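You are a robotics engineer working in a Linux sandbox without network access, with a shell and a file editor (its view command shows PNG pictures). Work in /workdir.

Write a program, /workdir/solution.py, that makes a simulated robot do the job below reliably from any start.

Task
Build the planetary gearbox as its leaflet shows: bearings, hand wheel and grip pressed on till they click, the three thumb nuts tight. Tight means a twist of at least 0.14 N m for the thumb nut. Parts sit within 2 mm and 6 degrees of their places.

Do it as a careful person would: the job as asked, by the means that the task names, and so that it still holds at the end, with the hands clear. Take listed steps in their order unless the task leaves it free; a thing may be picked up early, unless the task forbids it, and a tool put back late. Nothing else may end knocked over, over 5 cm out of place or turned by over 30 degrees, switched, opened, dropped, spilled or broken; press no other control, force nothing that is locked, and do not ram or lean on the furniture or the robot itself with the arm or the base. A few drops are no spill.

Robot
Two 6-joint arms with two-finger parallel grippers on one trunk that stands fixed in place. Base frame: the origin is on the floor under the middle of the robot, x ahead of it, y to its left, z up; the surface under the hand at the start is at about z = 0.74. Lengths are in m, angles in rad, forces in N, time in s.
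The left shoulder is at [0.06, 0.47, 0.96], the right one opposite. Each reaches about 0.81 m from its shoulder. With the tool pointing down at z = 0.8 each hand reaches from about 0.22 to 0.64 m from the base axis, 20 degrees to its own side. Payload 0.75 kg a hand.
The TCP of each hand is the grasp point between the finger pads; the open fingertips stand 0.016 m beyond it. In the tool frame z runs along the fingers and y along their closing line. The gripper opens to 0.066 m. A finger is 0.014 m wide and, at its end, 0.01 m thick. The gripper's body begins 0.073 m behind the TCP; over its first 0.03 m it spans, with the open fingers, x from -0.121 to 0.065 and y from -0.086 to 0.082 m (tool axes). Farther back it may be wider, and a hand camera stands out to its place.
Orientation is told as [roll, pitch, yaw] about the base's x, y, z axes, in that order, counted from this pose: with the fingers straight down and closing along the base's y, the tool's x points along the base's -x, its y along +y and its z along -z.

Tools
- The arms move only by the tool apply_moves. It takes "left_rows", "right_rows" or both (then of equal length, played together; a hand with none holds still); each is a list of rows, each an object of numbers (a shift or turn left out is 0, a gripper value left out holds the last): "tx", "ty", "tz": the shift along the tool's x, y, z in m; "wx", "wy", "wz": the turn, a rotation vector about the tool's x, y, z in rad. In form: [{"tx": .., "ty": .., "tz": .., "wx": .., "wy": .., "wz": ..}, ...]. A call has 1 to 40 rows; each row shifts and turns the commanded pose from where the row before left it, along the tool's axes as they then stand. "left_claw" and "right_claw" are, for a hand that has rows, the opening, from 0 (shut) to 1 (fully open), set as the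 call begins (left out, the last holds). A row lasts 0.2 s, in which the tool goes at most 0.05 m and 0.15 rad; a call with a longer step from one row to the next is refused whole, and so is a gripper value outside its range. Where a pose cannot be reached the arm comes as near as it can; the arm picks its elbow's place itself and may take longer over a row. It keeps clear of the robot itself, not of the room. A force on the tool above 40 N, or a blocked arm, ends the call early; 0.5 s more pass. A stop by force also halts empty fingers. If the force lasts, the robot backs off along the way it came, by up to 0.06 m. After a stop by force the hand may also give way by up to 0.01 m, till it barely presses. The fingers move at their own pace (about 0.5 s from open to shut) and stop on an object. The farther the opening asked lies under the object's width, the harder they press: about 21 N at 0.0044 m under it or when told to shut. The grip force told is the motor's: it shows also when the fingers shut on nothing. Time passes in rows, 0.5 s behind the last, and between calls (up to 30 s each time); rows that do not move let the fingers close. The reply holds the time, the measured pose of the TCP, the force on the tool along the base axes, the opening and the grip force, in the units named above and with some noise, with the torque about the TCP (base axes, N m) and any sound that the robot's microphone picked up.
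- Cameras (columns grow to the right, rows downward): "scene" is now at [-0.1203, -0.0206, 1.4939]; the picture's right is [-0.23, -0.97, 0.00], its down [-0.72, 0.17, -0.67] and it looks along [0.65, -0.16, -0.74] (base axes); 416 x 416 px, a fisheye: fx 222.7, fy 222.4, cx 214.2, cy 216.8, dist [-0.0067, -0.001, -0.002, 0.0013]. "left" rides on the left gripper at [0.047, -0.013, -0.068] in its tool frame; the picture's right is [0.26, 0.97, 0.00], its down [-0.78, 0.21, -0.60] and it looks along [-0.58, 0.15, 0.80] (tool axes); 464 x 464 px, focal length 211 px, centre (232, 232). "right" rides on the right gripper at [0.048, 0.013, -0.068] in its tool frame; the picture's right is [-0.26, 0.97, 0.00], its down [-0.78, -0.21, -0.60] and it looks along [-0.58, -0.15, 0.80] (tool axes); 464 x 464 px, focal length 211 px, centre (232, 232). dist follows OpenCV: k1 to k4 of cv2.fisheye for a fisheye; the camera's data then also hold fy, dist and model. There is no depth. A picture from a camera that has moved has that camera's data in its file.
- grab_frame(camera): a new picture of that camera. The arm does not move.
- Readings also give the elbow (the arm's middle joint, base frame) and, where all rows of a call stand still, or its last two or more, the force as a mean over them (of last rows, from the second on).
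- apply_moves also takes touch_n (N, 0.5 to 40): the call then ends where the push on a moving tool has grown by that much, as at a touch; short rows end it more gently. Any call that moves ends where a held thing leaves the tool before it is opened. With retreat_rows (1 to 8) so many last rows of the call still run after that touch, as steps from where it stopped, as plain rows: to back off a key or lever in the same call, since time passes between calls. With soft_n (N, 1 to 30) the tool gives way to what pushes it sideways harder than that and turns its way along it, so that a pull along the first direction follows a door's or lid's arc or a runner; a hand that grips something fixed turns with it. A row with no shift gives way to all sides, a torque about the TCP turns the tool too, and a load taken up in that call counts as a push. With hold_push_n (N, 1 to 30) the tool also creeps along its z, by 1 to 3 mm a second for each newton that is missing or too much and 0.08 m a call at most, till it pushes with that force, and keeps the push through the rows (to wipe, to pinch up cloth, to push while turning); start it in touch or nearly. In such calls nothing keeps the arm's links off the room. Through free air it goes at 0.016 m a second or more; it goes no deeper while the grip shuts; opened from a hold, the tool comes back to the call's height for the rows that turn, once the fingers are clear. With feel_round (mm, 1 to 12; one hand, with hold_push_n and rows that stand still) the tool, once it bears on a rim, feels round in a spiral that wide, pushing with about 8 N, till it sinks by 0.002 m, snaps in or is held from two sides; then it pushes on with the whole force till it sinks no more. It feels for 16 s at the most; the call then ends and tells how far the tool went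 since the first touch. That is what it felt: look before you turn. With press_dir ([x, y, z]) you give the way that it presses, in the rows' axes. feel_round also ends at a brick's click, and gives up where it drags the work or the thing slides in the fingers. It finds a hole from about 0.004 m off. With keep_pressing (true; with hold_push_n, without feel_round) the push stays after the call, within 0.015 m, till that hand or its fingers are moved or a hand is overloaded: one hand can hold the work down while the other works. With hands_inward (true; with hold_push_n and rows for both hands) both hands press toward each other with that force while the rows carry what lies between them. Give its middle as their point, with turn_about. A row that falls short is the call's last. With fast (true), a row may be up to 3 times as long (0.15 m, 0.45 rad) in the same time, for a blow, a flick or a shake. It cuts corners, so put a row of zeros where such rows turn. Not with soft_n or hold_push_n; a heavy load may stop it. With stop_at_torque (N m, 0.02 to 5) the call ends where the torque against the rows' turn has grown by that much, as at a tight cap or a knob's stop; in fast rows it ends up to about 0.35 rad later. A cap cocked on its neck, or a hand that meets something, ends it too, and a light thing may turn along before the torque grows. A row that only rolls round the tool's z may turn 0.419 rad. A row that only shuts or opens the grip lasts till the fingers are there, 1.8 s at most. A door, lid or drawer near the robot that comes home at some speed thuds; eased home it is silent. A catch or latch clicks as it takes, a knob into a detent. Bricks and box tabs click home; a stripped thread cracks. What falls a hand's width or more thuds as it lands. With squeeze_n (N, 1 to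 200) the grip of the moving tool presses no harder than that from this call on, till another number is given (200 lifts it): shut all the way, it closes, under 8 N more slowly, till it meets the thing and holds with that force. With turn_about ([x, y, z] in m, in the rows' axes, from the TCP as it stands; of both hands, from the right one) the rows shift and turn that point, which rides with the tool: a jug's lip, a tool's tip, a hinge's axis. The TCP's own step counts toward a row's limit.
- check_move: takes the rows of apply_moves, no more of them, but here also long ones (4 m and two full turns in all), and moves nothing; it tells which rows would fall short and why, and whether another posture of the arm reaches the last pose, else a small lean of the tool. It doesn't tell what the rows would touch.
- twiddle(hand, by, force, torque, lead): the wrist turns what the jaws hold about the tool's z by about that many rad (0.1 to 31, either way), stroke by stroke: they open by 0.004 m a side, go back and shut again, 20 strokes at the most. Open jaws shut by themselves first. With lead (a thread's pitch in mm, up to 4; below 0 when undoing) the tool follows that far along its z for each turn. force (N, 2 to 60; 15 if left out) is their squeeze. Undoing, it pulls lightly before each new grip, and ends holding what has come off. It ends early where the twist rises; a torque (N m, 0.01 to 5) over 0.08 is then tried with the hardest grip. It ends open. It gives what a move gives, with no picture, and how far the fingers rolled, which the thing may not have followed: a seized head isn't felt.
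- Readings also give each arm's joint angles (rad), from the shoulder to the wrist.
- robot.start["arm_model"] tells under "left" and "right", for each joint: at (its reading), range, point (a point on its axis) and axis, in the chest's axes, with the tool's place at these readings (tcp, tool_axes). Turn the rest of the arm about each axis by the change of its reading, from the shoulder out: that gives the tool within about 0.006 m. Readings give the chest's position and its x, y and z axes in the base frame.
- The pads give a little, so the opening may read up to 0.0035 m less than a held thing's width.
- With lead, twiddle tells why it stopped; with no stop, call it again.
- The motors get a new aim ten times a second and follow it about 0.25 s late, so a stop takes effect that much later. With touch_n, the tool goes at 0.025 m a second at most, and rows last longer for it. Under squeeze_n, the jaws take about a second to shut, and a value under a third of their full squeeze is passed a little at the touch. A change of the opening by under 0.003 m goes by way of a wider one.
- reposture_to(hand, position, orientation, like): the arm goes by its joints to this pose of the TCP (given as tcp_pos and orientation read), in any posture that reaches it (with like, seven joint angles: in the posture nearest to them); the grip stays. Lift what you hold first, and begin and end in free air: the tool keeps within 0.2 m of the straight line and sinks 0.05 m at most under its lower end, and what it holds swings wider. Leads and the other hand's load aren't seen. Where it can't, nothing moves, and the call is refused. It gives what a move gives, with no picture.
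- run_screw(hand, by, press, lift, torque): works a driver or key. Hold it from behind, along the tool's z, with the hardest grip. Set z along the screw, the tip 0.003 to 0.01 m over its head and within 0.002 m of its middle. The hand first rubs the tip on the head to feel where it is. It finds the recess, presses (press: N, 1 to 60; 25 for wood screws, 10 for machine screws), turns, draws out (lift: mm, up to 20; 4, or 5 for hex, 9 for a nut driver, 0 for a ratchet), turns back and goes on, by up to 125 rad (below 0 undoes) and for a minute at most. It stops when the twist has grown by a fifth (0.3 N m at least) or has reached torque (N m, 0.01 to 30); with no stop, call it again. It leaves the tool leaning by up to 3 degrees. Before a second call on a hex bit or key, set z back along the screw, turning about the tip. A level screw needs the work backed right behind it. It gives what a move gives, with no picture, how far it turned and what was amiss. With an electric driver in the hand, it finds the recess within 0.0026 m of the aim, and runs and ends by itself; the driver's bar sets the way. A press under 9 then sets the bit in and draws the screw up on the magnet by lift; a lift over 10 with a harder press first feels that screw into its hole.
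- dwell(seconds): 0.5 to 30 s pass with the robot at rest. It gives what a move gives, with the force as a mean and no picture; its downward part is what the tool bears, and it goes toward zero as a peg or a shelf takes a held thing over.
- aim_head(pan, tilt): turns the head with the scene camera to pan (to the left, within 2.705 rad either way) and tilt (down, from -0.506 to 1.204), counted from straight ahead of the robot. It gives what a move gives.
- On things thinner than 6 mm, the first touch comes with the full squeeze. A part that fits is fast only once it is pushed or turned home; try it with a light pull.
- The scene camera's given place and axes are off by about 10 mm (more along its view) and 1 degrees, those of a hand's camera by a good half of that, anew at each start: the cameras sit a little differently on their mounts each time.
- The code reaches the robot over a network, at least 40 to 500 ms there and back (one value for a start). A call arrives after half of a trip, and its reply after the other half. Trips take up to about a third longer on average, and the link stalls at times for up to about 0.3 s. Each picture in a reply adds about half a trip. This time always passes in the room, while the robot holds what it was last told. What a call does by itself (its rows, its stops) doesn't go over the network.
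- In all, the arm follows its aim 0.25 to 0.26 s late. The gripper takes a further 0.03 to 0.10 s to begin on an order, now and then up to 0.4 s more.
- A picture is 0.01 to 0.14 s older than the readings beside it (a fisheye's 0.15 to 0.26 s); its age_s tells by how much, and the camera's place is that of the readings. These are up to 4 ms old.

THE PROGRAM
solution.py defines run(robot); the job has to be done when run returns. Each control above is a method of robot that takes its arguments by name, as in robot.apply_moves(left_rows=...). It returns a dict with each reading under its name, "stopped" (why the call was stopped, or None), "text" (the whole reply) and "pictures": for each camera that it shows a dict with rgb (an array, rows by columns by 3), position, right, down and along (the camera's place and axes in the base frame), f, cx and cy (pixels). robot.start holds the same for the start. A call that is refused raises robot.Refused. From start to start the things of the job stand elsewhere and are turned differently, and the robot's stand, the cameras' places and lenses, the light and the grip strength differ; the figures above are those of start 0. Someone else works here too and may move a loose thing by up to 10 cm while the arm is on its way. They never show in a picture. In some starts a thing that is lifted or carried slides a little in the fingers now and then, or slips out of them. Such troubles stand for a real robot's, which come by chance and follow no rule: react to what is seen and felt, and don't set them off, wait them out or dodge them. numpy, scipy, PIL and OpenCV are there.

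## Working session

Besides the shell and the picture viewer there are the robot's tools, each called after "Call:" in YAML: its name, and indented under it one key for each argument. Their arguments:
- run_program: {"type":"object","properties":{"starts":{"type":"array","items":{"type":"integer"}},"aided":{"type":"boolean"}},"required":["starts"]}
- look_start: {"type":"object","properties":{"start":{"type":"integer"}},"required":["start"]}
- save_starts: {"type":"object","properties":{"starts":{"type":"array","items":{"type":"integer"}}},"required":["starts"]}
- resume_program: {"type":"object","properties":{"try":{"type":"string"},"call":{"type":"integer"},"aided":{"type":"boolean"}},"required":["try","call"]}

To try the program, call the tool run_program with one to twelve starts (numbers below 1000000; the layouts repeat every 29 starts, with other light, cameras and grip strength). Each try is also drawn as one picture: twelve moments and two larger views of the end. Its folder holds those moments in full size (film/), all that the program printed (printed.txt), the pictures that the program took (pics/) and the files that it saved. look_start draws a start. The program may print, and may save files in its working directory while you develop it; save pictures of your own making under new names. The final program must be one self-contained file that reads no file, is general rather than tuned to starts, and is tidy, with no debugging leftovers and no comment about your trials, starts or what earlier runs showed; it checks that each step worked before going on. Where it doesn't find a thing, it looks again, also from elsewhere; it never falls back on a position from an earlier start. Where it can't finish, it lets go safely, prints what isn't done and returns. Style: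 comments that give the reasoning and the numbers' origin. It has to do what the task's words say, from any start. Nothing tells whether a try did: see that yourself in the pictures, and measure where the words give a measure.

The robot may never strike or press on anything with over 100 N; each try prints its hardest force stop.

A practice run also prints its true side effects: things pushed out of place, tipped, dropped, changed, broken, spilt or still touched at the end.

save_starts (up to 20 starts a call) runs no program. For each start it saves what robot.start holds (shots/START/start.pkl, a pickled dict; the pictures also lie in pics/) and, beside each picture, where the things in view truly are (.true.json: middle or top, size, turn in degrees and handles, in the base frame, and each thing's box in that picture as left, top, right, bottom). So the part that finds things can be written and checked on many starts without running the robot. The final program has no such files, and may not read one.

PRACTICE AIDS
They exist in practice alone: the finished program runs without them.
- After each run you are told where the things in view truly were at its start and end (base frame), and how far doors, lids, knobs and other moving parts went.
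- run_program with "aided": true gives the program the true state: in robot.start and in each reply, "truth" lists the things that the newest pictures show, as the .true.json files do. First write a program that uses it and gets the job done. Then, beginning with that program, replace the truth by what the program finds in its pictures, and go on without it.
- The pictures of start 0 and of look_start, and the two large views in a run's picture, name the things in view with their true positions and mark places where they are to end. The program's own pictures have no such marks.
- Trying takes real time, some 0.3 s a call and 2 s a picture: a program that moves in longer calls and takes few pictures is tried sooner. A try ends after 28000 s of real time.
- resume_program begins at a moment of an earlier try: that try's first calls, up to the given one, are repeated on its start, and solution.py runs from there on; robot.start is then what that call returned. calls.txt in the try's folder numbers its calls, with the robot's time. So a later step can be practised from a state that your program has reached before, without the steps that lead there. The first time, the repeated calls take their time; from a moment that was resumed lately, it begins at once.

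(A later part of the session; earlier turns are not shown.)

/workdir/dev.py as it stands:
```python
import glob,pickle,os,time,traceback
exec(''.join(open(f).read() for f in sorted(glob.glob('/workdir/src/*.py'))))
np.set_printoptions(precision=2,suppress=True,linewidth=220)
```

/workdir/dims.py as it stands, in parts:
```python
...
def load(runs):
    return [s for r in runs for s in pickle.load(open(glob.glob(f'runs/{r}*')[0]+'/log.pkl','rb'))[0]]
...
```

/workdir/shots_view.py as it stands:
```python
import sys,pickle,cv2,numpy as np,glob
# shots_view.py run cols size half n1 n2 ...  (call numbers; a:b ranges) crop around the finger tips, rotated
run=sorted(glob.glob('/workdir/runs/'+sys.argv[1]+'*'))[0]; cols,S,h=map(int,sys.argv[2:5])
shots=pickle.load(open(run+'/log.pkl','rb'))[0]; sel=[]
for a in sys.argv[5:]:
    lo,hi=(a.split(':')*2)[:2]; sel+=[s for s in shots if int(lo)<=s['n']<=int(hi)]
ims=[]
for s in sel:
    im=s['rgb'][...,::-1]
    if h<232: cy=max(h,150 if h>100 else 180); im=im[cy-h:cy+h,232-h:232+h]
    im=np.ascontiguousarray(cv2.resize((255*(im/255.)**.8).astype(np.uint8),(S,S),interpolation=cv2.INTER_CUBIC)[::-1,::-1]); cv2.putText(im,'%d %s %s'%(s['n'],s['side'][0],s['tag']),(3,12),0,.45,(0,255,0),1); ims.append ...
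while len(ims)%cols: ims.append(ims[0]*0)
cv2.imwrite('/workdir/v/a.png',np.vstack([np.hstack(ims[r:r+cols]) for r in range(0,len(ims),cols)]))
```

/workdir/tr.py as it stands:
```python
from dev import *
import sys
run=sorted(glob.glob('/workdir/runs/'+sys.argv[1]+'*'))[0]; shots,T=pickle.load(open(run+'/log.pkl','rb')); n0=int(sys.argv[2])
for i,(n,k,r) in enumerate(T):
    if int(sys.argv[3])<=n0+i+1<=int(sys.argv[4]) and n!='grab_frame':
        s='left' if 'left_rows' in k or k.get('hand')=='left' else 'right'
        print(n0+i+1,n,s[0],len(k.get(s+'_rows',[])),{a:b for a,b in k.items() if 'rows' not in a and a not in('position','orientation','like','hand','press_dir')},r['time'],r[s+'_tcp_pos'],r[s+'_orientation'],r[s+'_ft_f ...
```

View /workdir/v/a.png

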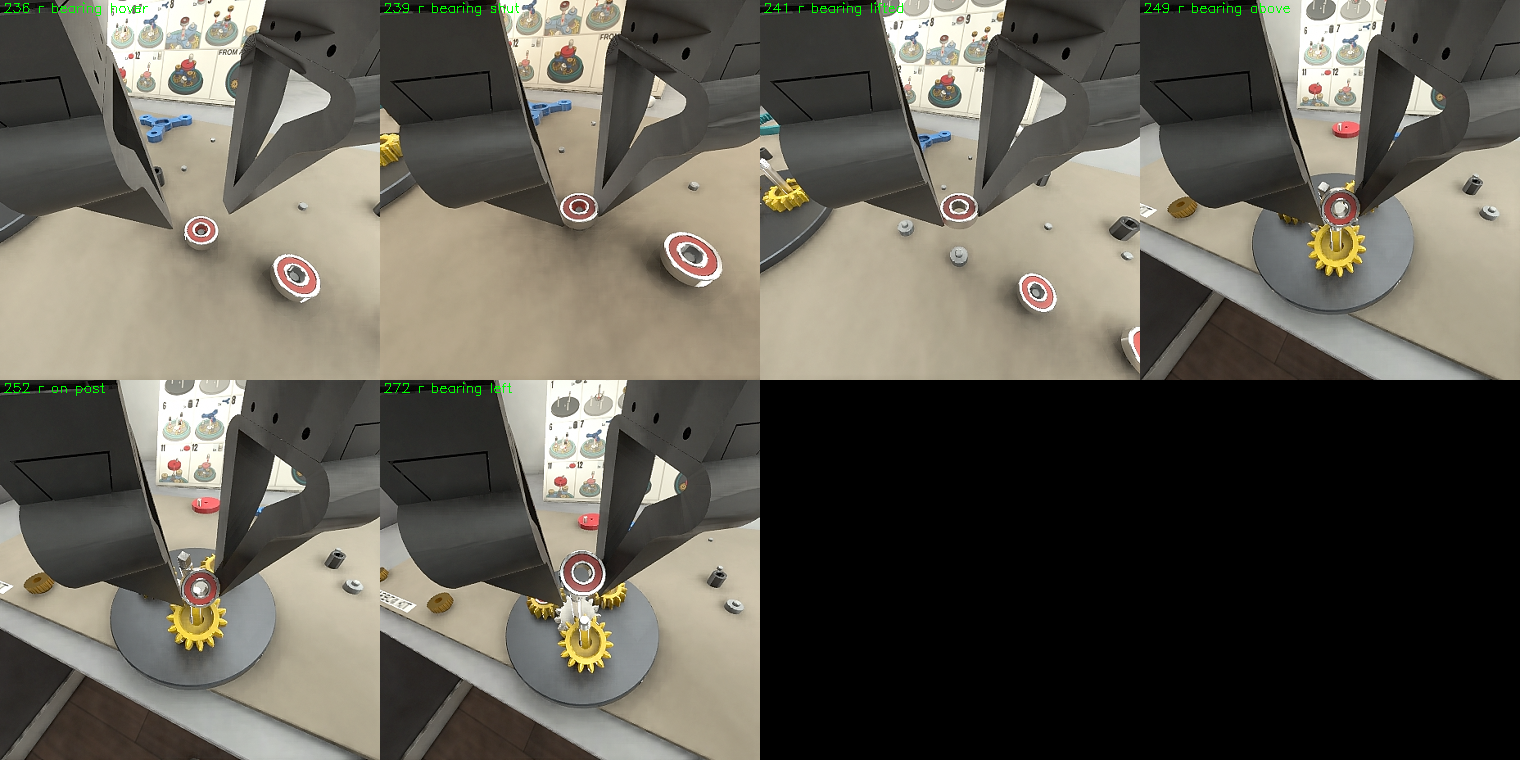

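```bash
cd /workdir; python3 - <<'E'
import pickle
for s in pickle.load(open('runs/014_start0/log.pkl','rb'))[0]:
    if 200<s['n']<250: print(s['n'],s['tag'],[(t['name'][:3],t['centre'],t['tilt']) for t in s['truth'] if 'sun' in t['name'] or 'planet' in t['name'] and t['centre'][0]<.32])
E
python3 tr.py 014 185 204 232; python3 shots_view.py 014 4 380 232 214 218 224:228
```

```text
204 bearing above [('sun', [0.319, 0.108, 0.798], 20), ('pla', [0.304, 0.091, 0.779], 19)]
207 on post [('sun', [0.319, 0.108, 0.798], 20), ('pla', [0.304, 0.091, 0.779], 19)]
209 pushed [('sun', [0.319, 0.107, 0.798], 20), ('pla', [0.304, 0.091, 0.779], 19)]
211 open [('sun', [0.319, 0.107, 0.798], 20), ('pla', [0.304, 0.091, 0.778], 19)]
214 narrow [('sun', [0.319, 0.107, 0.798], 20), ('pla', [0.304, 0.091, 0.778], 19)]
216 pressed [('sun', [0.319, 0.107, 0.798], 20), ('pla', [0.304, 0.091, 0.778], 19)]
218 pressed [('sun', [0.32, 0.103, 0.798], 20), ('pla', [0.304, 0.091, 0.778], 19)]
220 pressed [('sun', [0.32, 0.103, 0.798], 20), ('pla', [0.304, 0.091, 0.778], 19)]
222 pressed [('sun', [0.32, 0.103, 0.798], 20), ('pla', [0.304, 0.091, 0.778], 19)]
224 pressed [('sun', [0.32, 0.103, 0.798], 20), ('pla', [0.304, 0.091, 0.778], 19)]
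226 bearing open [('sun', [0.32, 0.103, 0.798], 19), ('pla', [0.305, 0.091, 0.778], 19)]
228 bearing left [('sun', [0.32, 0.103, 0.798], 19), ('pla', [0.305, 0.091, 0.778], 19)]
236 bearing hover [('sun', [0.32, 0.103, 0.798], 19), ('pla', [0.305, 0.091, 0.778], 19)]
239 bearing shut [('sun', [0.32, 0.103, 0.798], 19), ('pla', [0.305, 0.091, 0.778], 19)]
241 bearing lifted [('sun', [0.32, 0.103, 0.798], 19), ('pla', [0.305, 0.091, 0.778], 19)]
249 bearing above [('sun', [0.32, 0.104, 0.798], 19), ('pla', [0.304, 0.091, 0.778], 19)]
205 apply_moves l 3 {} 378.1 [0.3368, 0.1441, 0.8148] [0.024, -0.192, -1.48] [3.4, -4.0, 5.2] 0.0209 []
206 apply_moves l 1 {} 379.2 [0.3368, 0.1442, 0.8109] [0.024, -0.19, -1.478] [0.6, -1.4, 5.7] 0.0209 []
208 apply_moves l 12 {'hold_push_n': 3} 383.1 [0.3366, 0.1442, 0.7898] [0.023, -0.19, -1.477] [2.7, -2.0, 6.6] 0.0209 []
210 apply_moves l 2 {'left_claw': 0.42424242424242425} 386.1 [0.3367, 0.1443, 0.7895] [0.028, -0.187, -1.48] [-1.8, 2.6, -0.8] 0.0278 []
212 apply_moves l 2 {} 388.0 [0.3363, 0.1443, 0.8031] [0.024, -0.187, -1.475] [-1.4, 1.1, -8.2] 0.0278 []
213 apply_moves l 2 {'left_claw': 0.16666666666666666} 389.5 [0.3374, 0.1438, 0.8051] [0.028, -0.19, -1.478] [2.0, -3.3, -7.3] 0.0106 []
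215 apply_moves l 8 {'hold_push_n': 5} 392.6 [0.3389, 0.1376, 0.8005] [0.042, -0.215, -1.478] [-3.8, 0.3, 6.8] 0.012 []
217 apply_moves l 8 {'hold_push_n': 10} 395.7 [0.3396, 0.1358, 0.7901] [0.047, -0.222, -1.48] [-6.8, 2.5, 19.3] 0.0126 ['heard: snap']
219 apply_moves l 8 {'hold_push_n': 15} 398.8 [0.3397, 0.1357, 0.7901] [0.047, -0.222, -1.48] [-6.2, 4.3, 18.9] 0.0126 []
221 apply_moves l 8 {'hold_push_n': 20} 401.9 [0.3401, 0.1355, 0.7902] [0.049, -0.225, -1.482] [-7.4, 6.2, 22.7] 0.0128 []
223 apply_moves l 8 {'hold_push_n': 25} 405.1 [0.3406, 0.1353, 0.7902] [0.052, -0.227, -1.482] [-8.2, 8.8, 29.3] 0.0136 []
225 apply_moves l 2 {'left_claw': 0.30303030303030304} 408.4 [0.3405, 0.1352, 0.7909] [0.054, -0.225, -1.482] [-1.9, 2.3, 0.9] 0.0199 []
227 apply_moves l 4 {} 410.8 [0.3403, 0.135, 0.8407] [0.054, -0.22, -1.483] [-0.4, 1.8, -7.8] 0.02 []
229 apply_moves l 14 {} 415.6 [0.3334, 0.4001, 0.9715] [0.031, -0.314, -0.269] [11.8, -3.0, 3.0] 0.02 []
230 reposture_to l 0 {} 416.7 [0.3307, 0.4018, 0.9758] [0.033, -0.308, -0.263] [1.4, -0.8, -9.7] 0.02 []
231 apply_moves r 10 {'right_claw': 0.5151515151515151} 419.6 [0.4022, -0.0945, 0.9119] [0.037, -0.167, 0.801] [-11.3, -12.1, -2.0] 0.0337 []
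232 reposture_to r 0 {} 420.7 [0.4027, -0.093, 0.9117] [0.037, -0.169, 0.801] [-11.4, -13.2, -1.5] 0.0337 []
```

View /workdir/v/a.png

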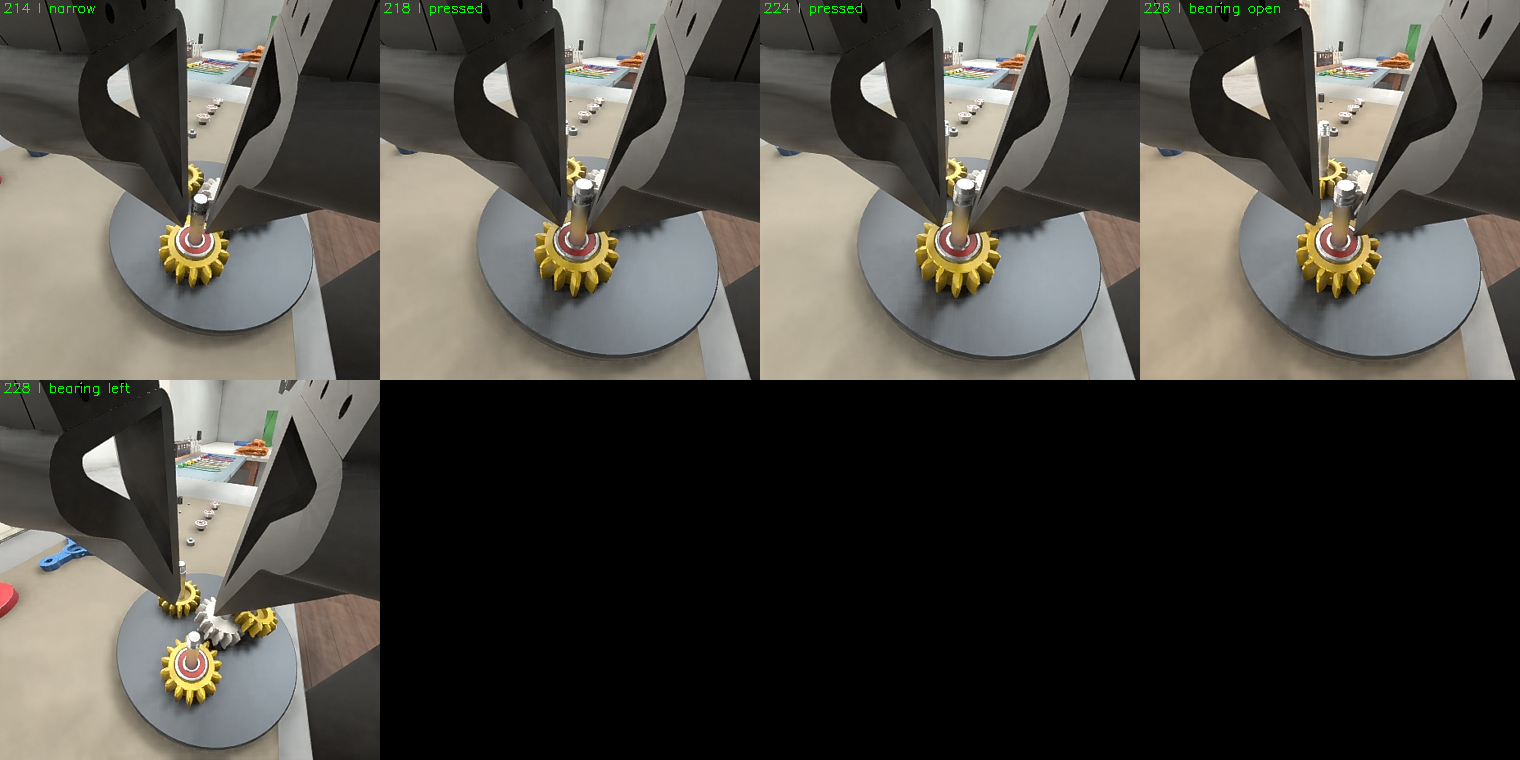

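```bash
cd /workdir; python3 - <<'E'
import pickle
for r in('013','014'):
  for s in pickle.load(open(f'runs/{r}_start0/log.pkl','rb'))[0]:
    if 175<s['n']<205: print(s['n'],s['tag'],[(t['name'][:3],t['centre'],t['tilt']) for t in s['truth'] if 'sun' in t['name'] or 'planet' in t['name'] and t['centre'][0]<.32])
E
python3 tr.py 014 185 186 204;  python3 - <<'E'
import sys; sys.path.insert(0,'/workdir')
from dev import *
shots,T=pickle.load(open('/workdir/runs/014_start0/log.pkl','rb'))
for i in (0,1,2): print(T[i][0],{k:v if 'rows' not in k else np.array([list(r.values()) for r in v])*1e3 for k,v in T[i][1].items()})
E
```

```text
176 planet above [('sun', [0.337, 0.11, 0.794], 0), ('pla', [0.305, 0.092, 0.767], 0)]
178 planet on post [('sun', [0.337, 0.11, 0.794], 0), ('pla', [0.305, 0.092, 0.767], 0)]
180 pushed [('sun', [0.337, 0.11, 0.794], 0), ('pla', [0.305, 0.092, 0.767], 0)]
183 planet open [('sun', [0.337, 0.11, 0.794], 0), ('pla', [0.305, 0.092, 0.767], 0)]
185 planet left [('sun', [0.337, 0.11, 0.794], 0), ('pla', [0.305, 0.092, 0.767], 0)]
191 bearing hover [('sun', [0.319, 0.108, 0.798], 20), ('pla', [0.304, 0.091, 0.779], 19)]
194 bearing shut [('sun', [0.319, 0.108, 0.798], 20), ('pla', [0.304, 0.091, 0.779], 19)]
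196 bearing lifted [('sun', [0.319, 0.108, 0.798], 20), ('pla', [0.304, 0.091, 0.779], 19)]
204 bearing above [('sun', [0.319, 0.108, 0.798], 20), ('pla', [0.304, 0.091, 0.779], 19)]
186 apply_moves l 8 {'left_claw': 0.5151515151515151} 341.6 [0.404, -0.0365, 0.9117] [0.039, -0.215, -0.462] [-13.2, 23.0, -3.1] 0.0335 []
187 reposture_to l 0 {} 342.7 [0.4041, -0.038, 0.9079] [0.04, -0.217, -0.459] [7.2, -10.1, 4.9] 0.0335 []
188 apply_moves l 5 {} 344.6 [0.4012, -0.037, 0.811] [0.035, -0.215, -0.471] [3.5, -4.2, 4.9] 0.0335 []
189 apply_moves l 10 {} 347.6 [0.4028, -0.0354, 0.7825] [0.039, -0.215, -0.48] [2.0, -4.5, 4.1] 0.0335 []
190 apply_moves l 11 {} 350.7 [0.4042, -0.0396, 0.7943] [0.021, -0.236, -0.473] [3.1, -6.7, 4.6] 0.0335 []
192 apply_moves l 4 {} 353.0 [0.4039, -0.0389, 0.772] [0.023, -0.23, -0.467] [-1.1, 1.9, 4.6] 0.0335 []
193 apply_moves l 3 {'left_claw': 0.0} 354.7 [0.4042, -0.0389, 0.7709] [0.024, -0.232, -0.469] [-4.0, 5.4, 5.8] 0.0209 []
195 apply_moves l 5 {} 357.2 [0.4051, -0.0384, 0.8205] [0.023, -0.234, -0.461] [-1.6, 2.4, -8.2] 0.0209 []
197 apply_moves l 15 {} 361.7 [0.3407, 0.1422, 0.9189] [0.037, -0.188, -1.464] [10.5, -12.4, 1.2] 0.0209 []
198 reposture_to l 0 {} 362.9 [0.3388, 0.1443, 0.9186] [0.033, -0.189, -1.464] [11.0, -12.0, 0.2] 0.0209 []
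199 apply_moves l 3 {} 364.4 [0.3375, 0.1441, 0.8551] [0.031, -0.194, -1.47] [1.7, -2.0, 5.7] 0.0209 []
200 apply_moves l 10 {} 367.3 [0.3378, 0.1436, 0.8291] [0.033, -0.187, -1.475] [2.4, -2.8, 4.8] 0.0209 []
201 apply_moves l 10 {} 370.2 [0.338, 0.1439, 0.8288] [0.03, -0.195, -1.478] [3.1, -2.9, 4.7] 0.0209 []
202 apply_moves l 10 {} 373.1 [0.3364, 0.1441, 0.8276] [0.029, -0.185, -1.478] [2.4, -2.6, 5.2] 0.0209 []
203 apply_moves l 10 {} 376.0 [0.3367, 0.1436, 0.8278] [0.031, -0.19, -1.48] [1.2, -2.8, 4.8] 0.0209 []
apply_moves {'left_rows': array([[  -1.08,    0.36,   -3.12,   -0.45,    1.52,  -29.92],
       [  -0.95,    0.32,   -3.32,   -0.44,    1.53,  -29.93],
       [  -0.78,    0.28,   -3.53,   -0.42,    1.52,  -29.94],
       [  -7.35,   36.68,    0.44,    1.9 ,   -2.97,   18.32],
       [ -18.86,  -47.  , -104.29,  -36.53,  -11.56,   -1.37],
       [ -11.46,  -49.41, -107.26,  -30.01,  -16.53,    1.29],
       [  -3.62,  -50.56, -110.31,  -22.42,  -19.87,    3.34],
       [   4.43,  -50.37, -113.44,  -14.22,  -21.29,    4.73]]), 'left_claw': 0.5151515151515151}
reposture_to {'hand': 'left', 'position': [0.40375529134158855, -0.04019579428465415, 0.9184142182304236], 'orientation': [0.02931243182618684, -0.23443032923382767, -0.45553041719475296], 'like': [1.0266587471174557, 0.9591811919104019, 0.0, 0.5133420827750537, -0.15127322547147765, 1.4874608726462548, 0.5734435966448991]}
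apply_moves {'left_rows': array([[ 19.91, -31.45,  -3.83,  -5.56,   0.13, -20.43],
       [  0.69,  -0.01,   3.33,   4.22,  -0.53,  16.98],
       [-22.67,  36.52,   6.5 ,   8.83,   0.98,  25.3 ],
       [  1.8 ,   0.25,   6.02,   9.68,  -1.28,  38.8 ],
       [  1.91,   0.52,   4.71,   9.7 ,  -1.31,  38.8 ]])}
```

```bash
cd /workdir && ls && wc -l src/*.py *.py && cat src/a_geom.py src/b_arm.py
```

```text
__pycache__
an1.py
an2.py
an3.py
an4.py
an5.py
an6.py
an7.py
basefit.pkl
basefit.py
basefit2.pkl
basefit2.py
basep.npy
crop.py
data.py
dev.py
dims.py
ev.py
exp.py
fing.npz
fing.py
fing2.py
fing3.py
kin.py
kinfit.py
lib0.py
lib1.py
mock0.py
mont.py
pics
plot.py
runs
shots
shots_view.py
shp.py
solution.py
src
start0
t1.py
t2.py
t3.py
tile.py
tr.py
v
  121 src/a_geom.py
  205 src/b_arm.py
  205 src/c_vision.py
   19 src/d_shapes.py
   50 src/e_calib.py
   29 src/f_plan.py
   13 an1.py
   15 an2.py
   10 an3.py
    9 an4.py
   15 an5.py
   17 an6.py
   18 an7.py
   49 basefit.py
   27 basefit2.py
   11 crop.py
    8 data.py
    3 dev.py
   86 dims.py
   28 ev.py
  129 exp.py
   32 fing.py
   50 fing2.py
   33 fing3.py
   38 kin.py
   33 kinfit.py
   27 lib0.py
   41 lib1.py
   29 mock0.py
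    6 mont.py
   24 plot.py
   13 shots_view.py
   53 shp.py
   18 solution.py
   13 t1.py
   13 t2.py
   21 t3.py
   11 tile.py
    7 tr.py
 1529 total
import cv2
import numpy as np
from scipy.optimize import least_squares
from scipy.spatial.transform import Rotation

MM = 0.001
UP = np.array([0.0, 0.0, 1.0])


# ---------------------------------------------------------------- poses (4 x 4 matrices)

def shift(x=0.0, y=0.0, z=0.0):
    X = np.eye(4)
    X[:3, 3] = x, y, z
    return X


def turn(axis, angle):
    """A turn about the x, y or z axis (0, 1, 2)."""
    X = np.eye(4)
    i, j = (axis + 1) % 3, (axis + 2) % 3
    X[i, i] = X[j, j] = np.cos(angle)
    X[j, i] = np.sin(angle)
    X[i, j] = -X[j, i]
    return X


def inv(X):
    Y = np.eye(4)
    Y[:3, :3] = X[:3, :3].T
    Y[:3, 3] = -X[:3, :3].T @ X[:3, 3]
    return Y


def carry(X, points):
    return points @ X[:3, :3].T + X[:3, 3]


def nudge(X, step):
    """X turned about its own origin by the rotation vector step[:3] and shifted by step[3:]."""
    Y = X.copy()
    Y[:3, :3] = cv2.Rodrigues(np.array(step[:3], float))[0] @ X[:3, :3]
    Y[:3, 3] += step[3:]
    return Y


def gap(A, B):
    """The step with which nudge takes B to A."""
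    return np.r_[Rotation.from_matrix(A[:3, :3] @ B[:3, :3].T).as_rotvec(), A[:3, 3] - B[:3, 3]]


def raised(X, height):
    return shift(z=height) @ X


def wrap(angle, period=2 * np.pi):
    return (angle + period / 2) % period - period / 2


def heading(vector):
    return np.arctan2(vector[1], vector[0])


def polar(radius, angle):
    return np.stack([radius * np.cos(angle), radius * np.sin(angle)], -1)


def tilt(X):
    return np.arccos(np.clip(X[2, 2], -1, 1))


def weights(*sigmas):
    """The information matrix of independent errors of these sizes."""
    return np.diag(1 / np.square(sigmas))


DOWN = turn(1, np.pi)  # the tool at roll = pitch = yaw = 0


# ---------------------------------------------------------------- kinematics
# Link lengths and joint ranges as robot.start["arm_model"] gives them, without its idle third joint.

UPPER_ARM, FOREARM, WRIST_TO_TCP = np.array([0.06, 0.0, 0.3]), 0.3, 0.1997
JOINT_LOW = np.array([-3.05, -1.81, 0.04, -3.05, -1.83, -3.05])
JOINT_HIGH = np.array([3.05, 1.22, 3.10, 3.05, 2.19, 3.05])


class Chain:
    """The geometry of one arm: waist, shoulder, elbow and a ball wrist."""

    def __init__(self, side):
        self.sense = {"left": -1, "right": 1}[side]
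        self.shoulder = np.array([0.06, -0.47 * self.sense, 0.96])

    def frames(self, q):
        """The poses of the elbow, the wrist and the tool."""
        elbow = shift(*self.shoulder) @ turn(2, self.sense * q[0]) @ turn(1, q[1]) @ shift(*UPPER_ARM)
        wrist = elbow @ turn(1, q[2]) @ shift(z=FOREARM)
        hand = turn(2, self.sense * q[3]) @ turn(1, q[4]) @ turn(2, self.sense * q[5])
        return elbow, wrist, wrist @ hand @ shift(z=WRIST_TO_TCP)

    def forward(self, q):
        return self.frames(q)[2]

    def inverse(self, X):
        """The elbow-up joint angles for a tool pose; one beyond reach gives the stretched arm."""
        wrist = X[:3, 3] - X[:3, 2] * WRIST_TO_TCP - self.shoulder
        upper, offset = np.linalg.norm(UPPER_ARM), np.arctan2(UPPER_ARM[0], UPPER_ARM[2])
        bend = np.arccos(np.clip((wrist @ wrist - upper ** 2 - FOREARM ** 2) / (2 * upper * FOREARM), -1, 1))
        lean = (np.arctan2(np.hypot(*wrist[:2]), wrist[2])
                - np.arctan2(FOREARM * np.sin(bend), upper + FOREARM * np.cos(bend)))
        M = (turn(2, heading(wrist)) @ turn(1, lean + bend)).T @ X
        return np.array([self.sense * heading(wrist), lean - offset, bend + offset,
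                         self.sense * heading(M[:2, 2]), np.arccos(np.clip(M[2, 2], -1, 1)),
                         self.sense * np.arctan2(M[2, 1], -M[2, 0])])

    def load(self, q):
        """The levers (m) with which the arm's own weight bears on the shoulder and on the elbow."""
        elbow, wrist, tool = (np.hypot(*(X[:2, 3] - self.shoulder[:2])) for X in self.frames(q))
        hand = 0.6 * wrist + 0.4 * tool
        return 0.5 * (elbow + hand), hand - elbow


# ---------------------------------------------------------------- the arms

FULL_OPENING = 0.066
ROW_SHIFT, ROW_TURN, ROWS = 0.045, 0.135, 40  # a tenth under the robot's limits for a row; rows in a call


def reading(reply, side):
    X = np.eye(4)
    X[:3, :3] = Rotation.from_euler("xyz", reply[side + "_orientation"]).as_matrix()
    X[:3, 3] = reply[side + "_tcp_pos"]
    return X @ DOWN


def camera_pose(data):
    X = np.eye(4)
    X[:3, :3] = Rotation.from_matrix(np.c_[data["right"], data["down"], data["along"]]).as_matrix()
    X[:3, 3] = data["position"]
    return X


class Link:
    """The robot, with its newest readings at hand."""

    def __init__(self, robot):
        self.robot, self.reply = robot, robot.start

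    def call(self, name, **arguments):
        reply = getattr(self.robot, name)(**arguments)
        if "left_tcp_pos" in reply:
            self.reply = reply
        return reply


class Arm(Chain):
    """One arm. Poses handed to it are true ones; its encoders read each joint off by a constant and a sag."""

    def __init__(self, link, side):
        super().__init__(side)
        self.link, self.side = link, side
        self.offsets, self.sag = np.zeros(6), np.zeros(2)
        self.mount = inv(reading(link.reply, side)) @ camera_pose(link.reply["pictures"][side])
        self.trend = np.zeros(6)  # the way that each joint last moved
        self.restart()

    @property
    def joints(self):
        return self.inverse(reading(self.link.reply, self.side))

    @property
    def tool(self):
        return self.actual(self.joints)

    @property
    def width(self):
        return self.link.reply[self.side + "_grip_width"]

    def error(self, q):
        return self.offsets + np.r_[0, self.sag * self.load(q), 0, 0, 0]

    def actual(self, q):
        return self.forward(q + self.error(q))

    def aim(self, X):
        q = self.inverse(X)
        return q - self.error(q - self.offsets)

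    def reaches(self, X, margin=0.25):
        """The margin is the elbow's least bend: a nearly stretched arm cannot correct its reach."""
        q = self.aim(X)
        return q[2] > 0.2 + margin and q[4] > 0.25 and (q > JOINT_LOW + 0.08).all() and (q < JOINT_HIGH - 0.08).all()

    def drag(self, q):
        """How far the command leads the joints while they move as they last did (measured in free moves)."""
        lever = self.load(q)[0] - 0.3
        friction = np.array([3.5, 17 + 35 * lever, 9, 4, 6, 5]) * self.trend
        return (friction + [0, -8 - 45 * lever, 0, 0, 0, 0]) * 0.001 + self.lag

    def rows(self, path, pace=1.0):
        """Rows that take the joints through these angles; one that turns back first crosses its friction."""
        rows = []
        for q in path:
            before, self.trend = self.trend, np.clip(self.trend + (q - self.goal) / 0.002, -1, 1)
            if np.abs(self.trend - before)[:3].max() > 0.9:
                rows += self.steps(self.goal + self.drag(self.goal), 1.0)
            rows += self.steps(q + self.drag(q), pace)
            self.goal = q
        return rows

    def steps(self, q, pace):
        """Rows that take the command to these angles, straight in the joints."""
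        start, n, excess = self.inverse(self.command), 0, 2
        while excess > 1:
            n = max(n + 1, int(n * excess))
            poses = [self.command] + [self.forward(start + (q - start) * (k + 1) / n) for k in range(n)]
            steps = np.array([gap(inv(A) @ B, np.eye(4)) for A, B in zip(poses, poses[1:])])
            excess = np.max(np.linalg.norm(steps.reshape(-1, 2, 3), axis=2) / [ROW_TURN, ROW_SHIFT]) / pace
        self.command = poses[-1]
        return [dict(zip(("wx", "wy", "wz", "tx", "ty", "tz"), map(float, step))) for step in steps]

    def act(self, name, **arguments):
        """A call after which the command is the pose that the tool has got to."""
        reply = self.link.call(name, **arguments)
        self.restart()
        return reply

    def restart(self):
        self.goal, self.command = self.joints, reading(self.link.reply, self.side)
        self.lag, self.synced = np.zeros(6), False

    def play(self, rows, opening=None, **options):
        if opening is not None:
            options[self.side + "_claw"] = float(np.clip(opening / FULL_OPENING, 0, 1))
        for first in range(0, len(rows), ROWS):
            reply = self.link.call("apply_moves", **{self.side + "_rows": rows[first:first + ROWS]}, **options)
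            if reply["stopped"]:
                break
        if reply["stopped"]:
            self.restart()
        elif "hold_push_n" in options:  # the command has crept along the push and is left level with the tool
            way = self.command[:3, :3] @ options["press_dir"]
            now = reading(reply, self.side)
            self.command = shift(*way * (way @ (now - self.command)[:3, 3])) @ self.command
            goal = self.forward(self.goal)
            self.goal = self.inverse(shift(*way * (way @ (now - goal)[:3, 3])) @ goal)
        return reply

    def follow(self, poses, pace=1.0, **options):
        return self.play(self.rows([self.aim(X) for X in poses], pace), **options)

    def grip(self, opening, rows=1, **options):
        return self.play([{"tx": 0.0}] * rows, opening, **options)

    def sync(self):
        """Make the command known again; only in free air."""
        q = self.goal + self.drag(self.goal)
        self.command, self.synced = self.forward(q), True
        self.link.call("reposture_to", hand=self.side, position=self.command[:3, 3].tolist(),
                       orientation=Rotation.from_matrix((self.command @ DOWN)[:3, :3]).as_euler("xyz").tolist(),
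                       like=np.insert(q, 2, 0).tolist())

    def snap(self):
        return self.link.call("grab_frame", camera=self.side)["pictures"][self.side]["rgb"]

    def picture(self, rgb, q, width):
        return Picture(rgb, self.actual(q) @ self.mount, finger_mask(self.mount, width))

    def look(self):
        return self.picture(self.snap(), self.joints, self.width)

    def rise(self, height, pace=1.0, **options):
        start = self.tool
        n = int(np.ceil(height / 0.02))
        return self.follow([raised(start, height * (k + 1) / n) for k in range(n)], pace, **options)

    def travel(self, X, height, opening=None):
        """Rise to the travel height, cross over and come down to X."""
        start = self.actual(self.goal)
        self.follow([raised(start, rise) for rise in np.arange(0.03, height - start[2, 3] + 0.029, 0.03)]
                    + [raised(X, max(0.0, height - X[2, 3]))], opening=opening)
        self.sync()
        path = [raised(X, rise) for rise in np.arange(0, height - X[2, 3], 0.04)[::-1]]
        if path:
            self.follow(path)

    def arrive(self, X, tolerance=0.5 * MM, tries=4, rise=0.024):
        """Come down to X until it is met sideways.

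        Friction leaves each joint short of its aim, by much the same whenever it comes the same way. So the
        hand always comes from above, with the joints that a descent hardly moves coming from one side, and
        what was missing is added to the next try's aim."""
        goal = self.aim(X)
        above, aside = self.aim(raised(X, rise)) - goal, np.array([0.008, 0, -0.008, 0.015, 0, 0.015])
        for attempt in range(tries):
            path = [goal + above * (1 - t) + aside * max(0, 1 - 1.5 * t) for t in np.arange(7) / 6]
            self.play(self.rows(path))
            miss = gap(X, self.tool)
            if np.hypot(*miss[3:5]) < tolerance and np.linalg.norm(miss[:3]) < 0.012 and -0.005 < miss[5] < 0.002:
                break
            if attempt < tries - 1:
                self.lag = self.lag + (goal - self.joints) * (0.7 if attempt else 1)
        return miss

    def lower(self, height, tolerance=0.7 * MM, stride=6 * MM, **options):
        """Go on straight down until the TCP is at that height."""
        for _ in range(5):
            way, start = self.tool[2, 3] - height, self.actual(self.goal)
            if way < tolerance:
                break
            n = int(np.ceil(way / stride))
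            if self.follow([raised(start, -way * (k + 1) / n) for k in range(n)], **options)["stopped"]:
                break

    def press(self, force, rows=5, **options):
        """Push straight down with that force."""
        start = self.tool
        way = (inv(self.forward(self.aim(start))) @ self.forward(self.aim(raised(start, -0.01))))[:3, 3]
        return self.play([{"tx": 0.0}] * rows, hold_push_n=force, press_dir=(way / np.linalg.norm(way)).tolist(),
                         **options)


def hand_pose(point, yaw, pitch=0.0):
    """The tool at a point, closing level; it looks out along yaw and leans back from it by pitch."""
    return shift(*point) @ turn(2, yaw) @ turn(1, -pitch) @ DOWN
```

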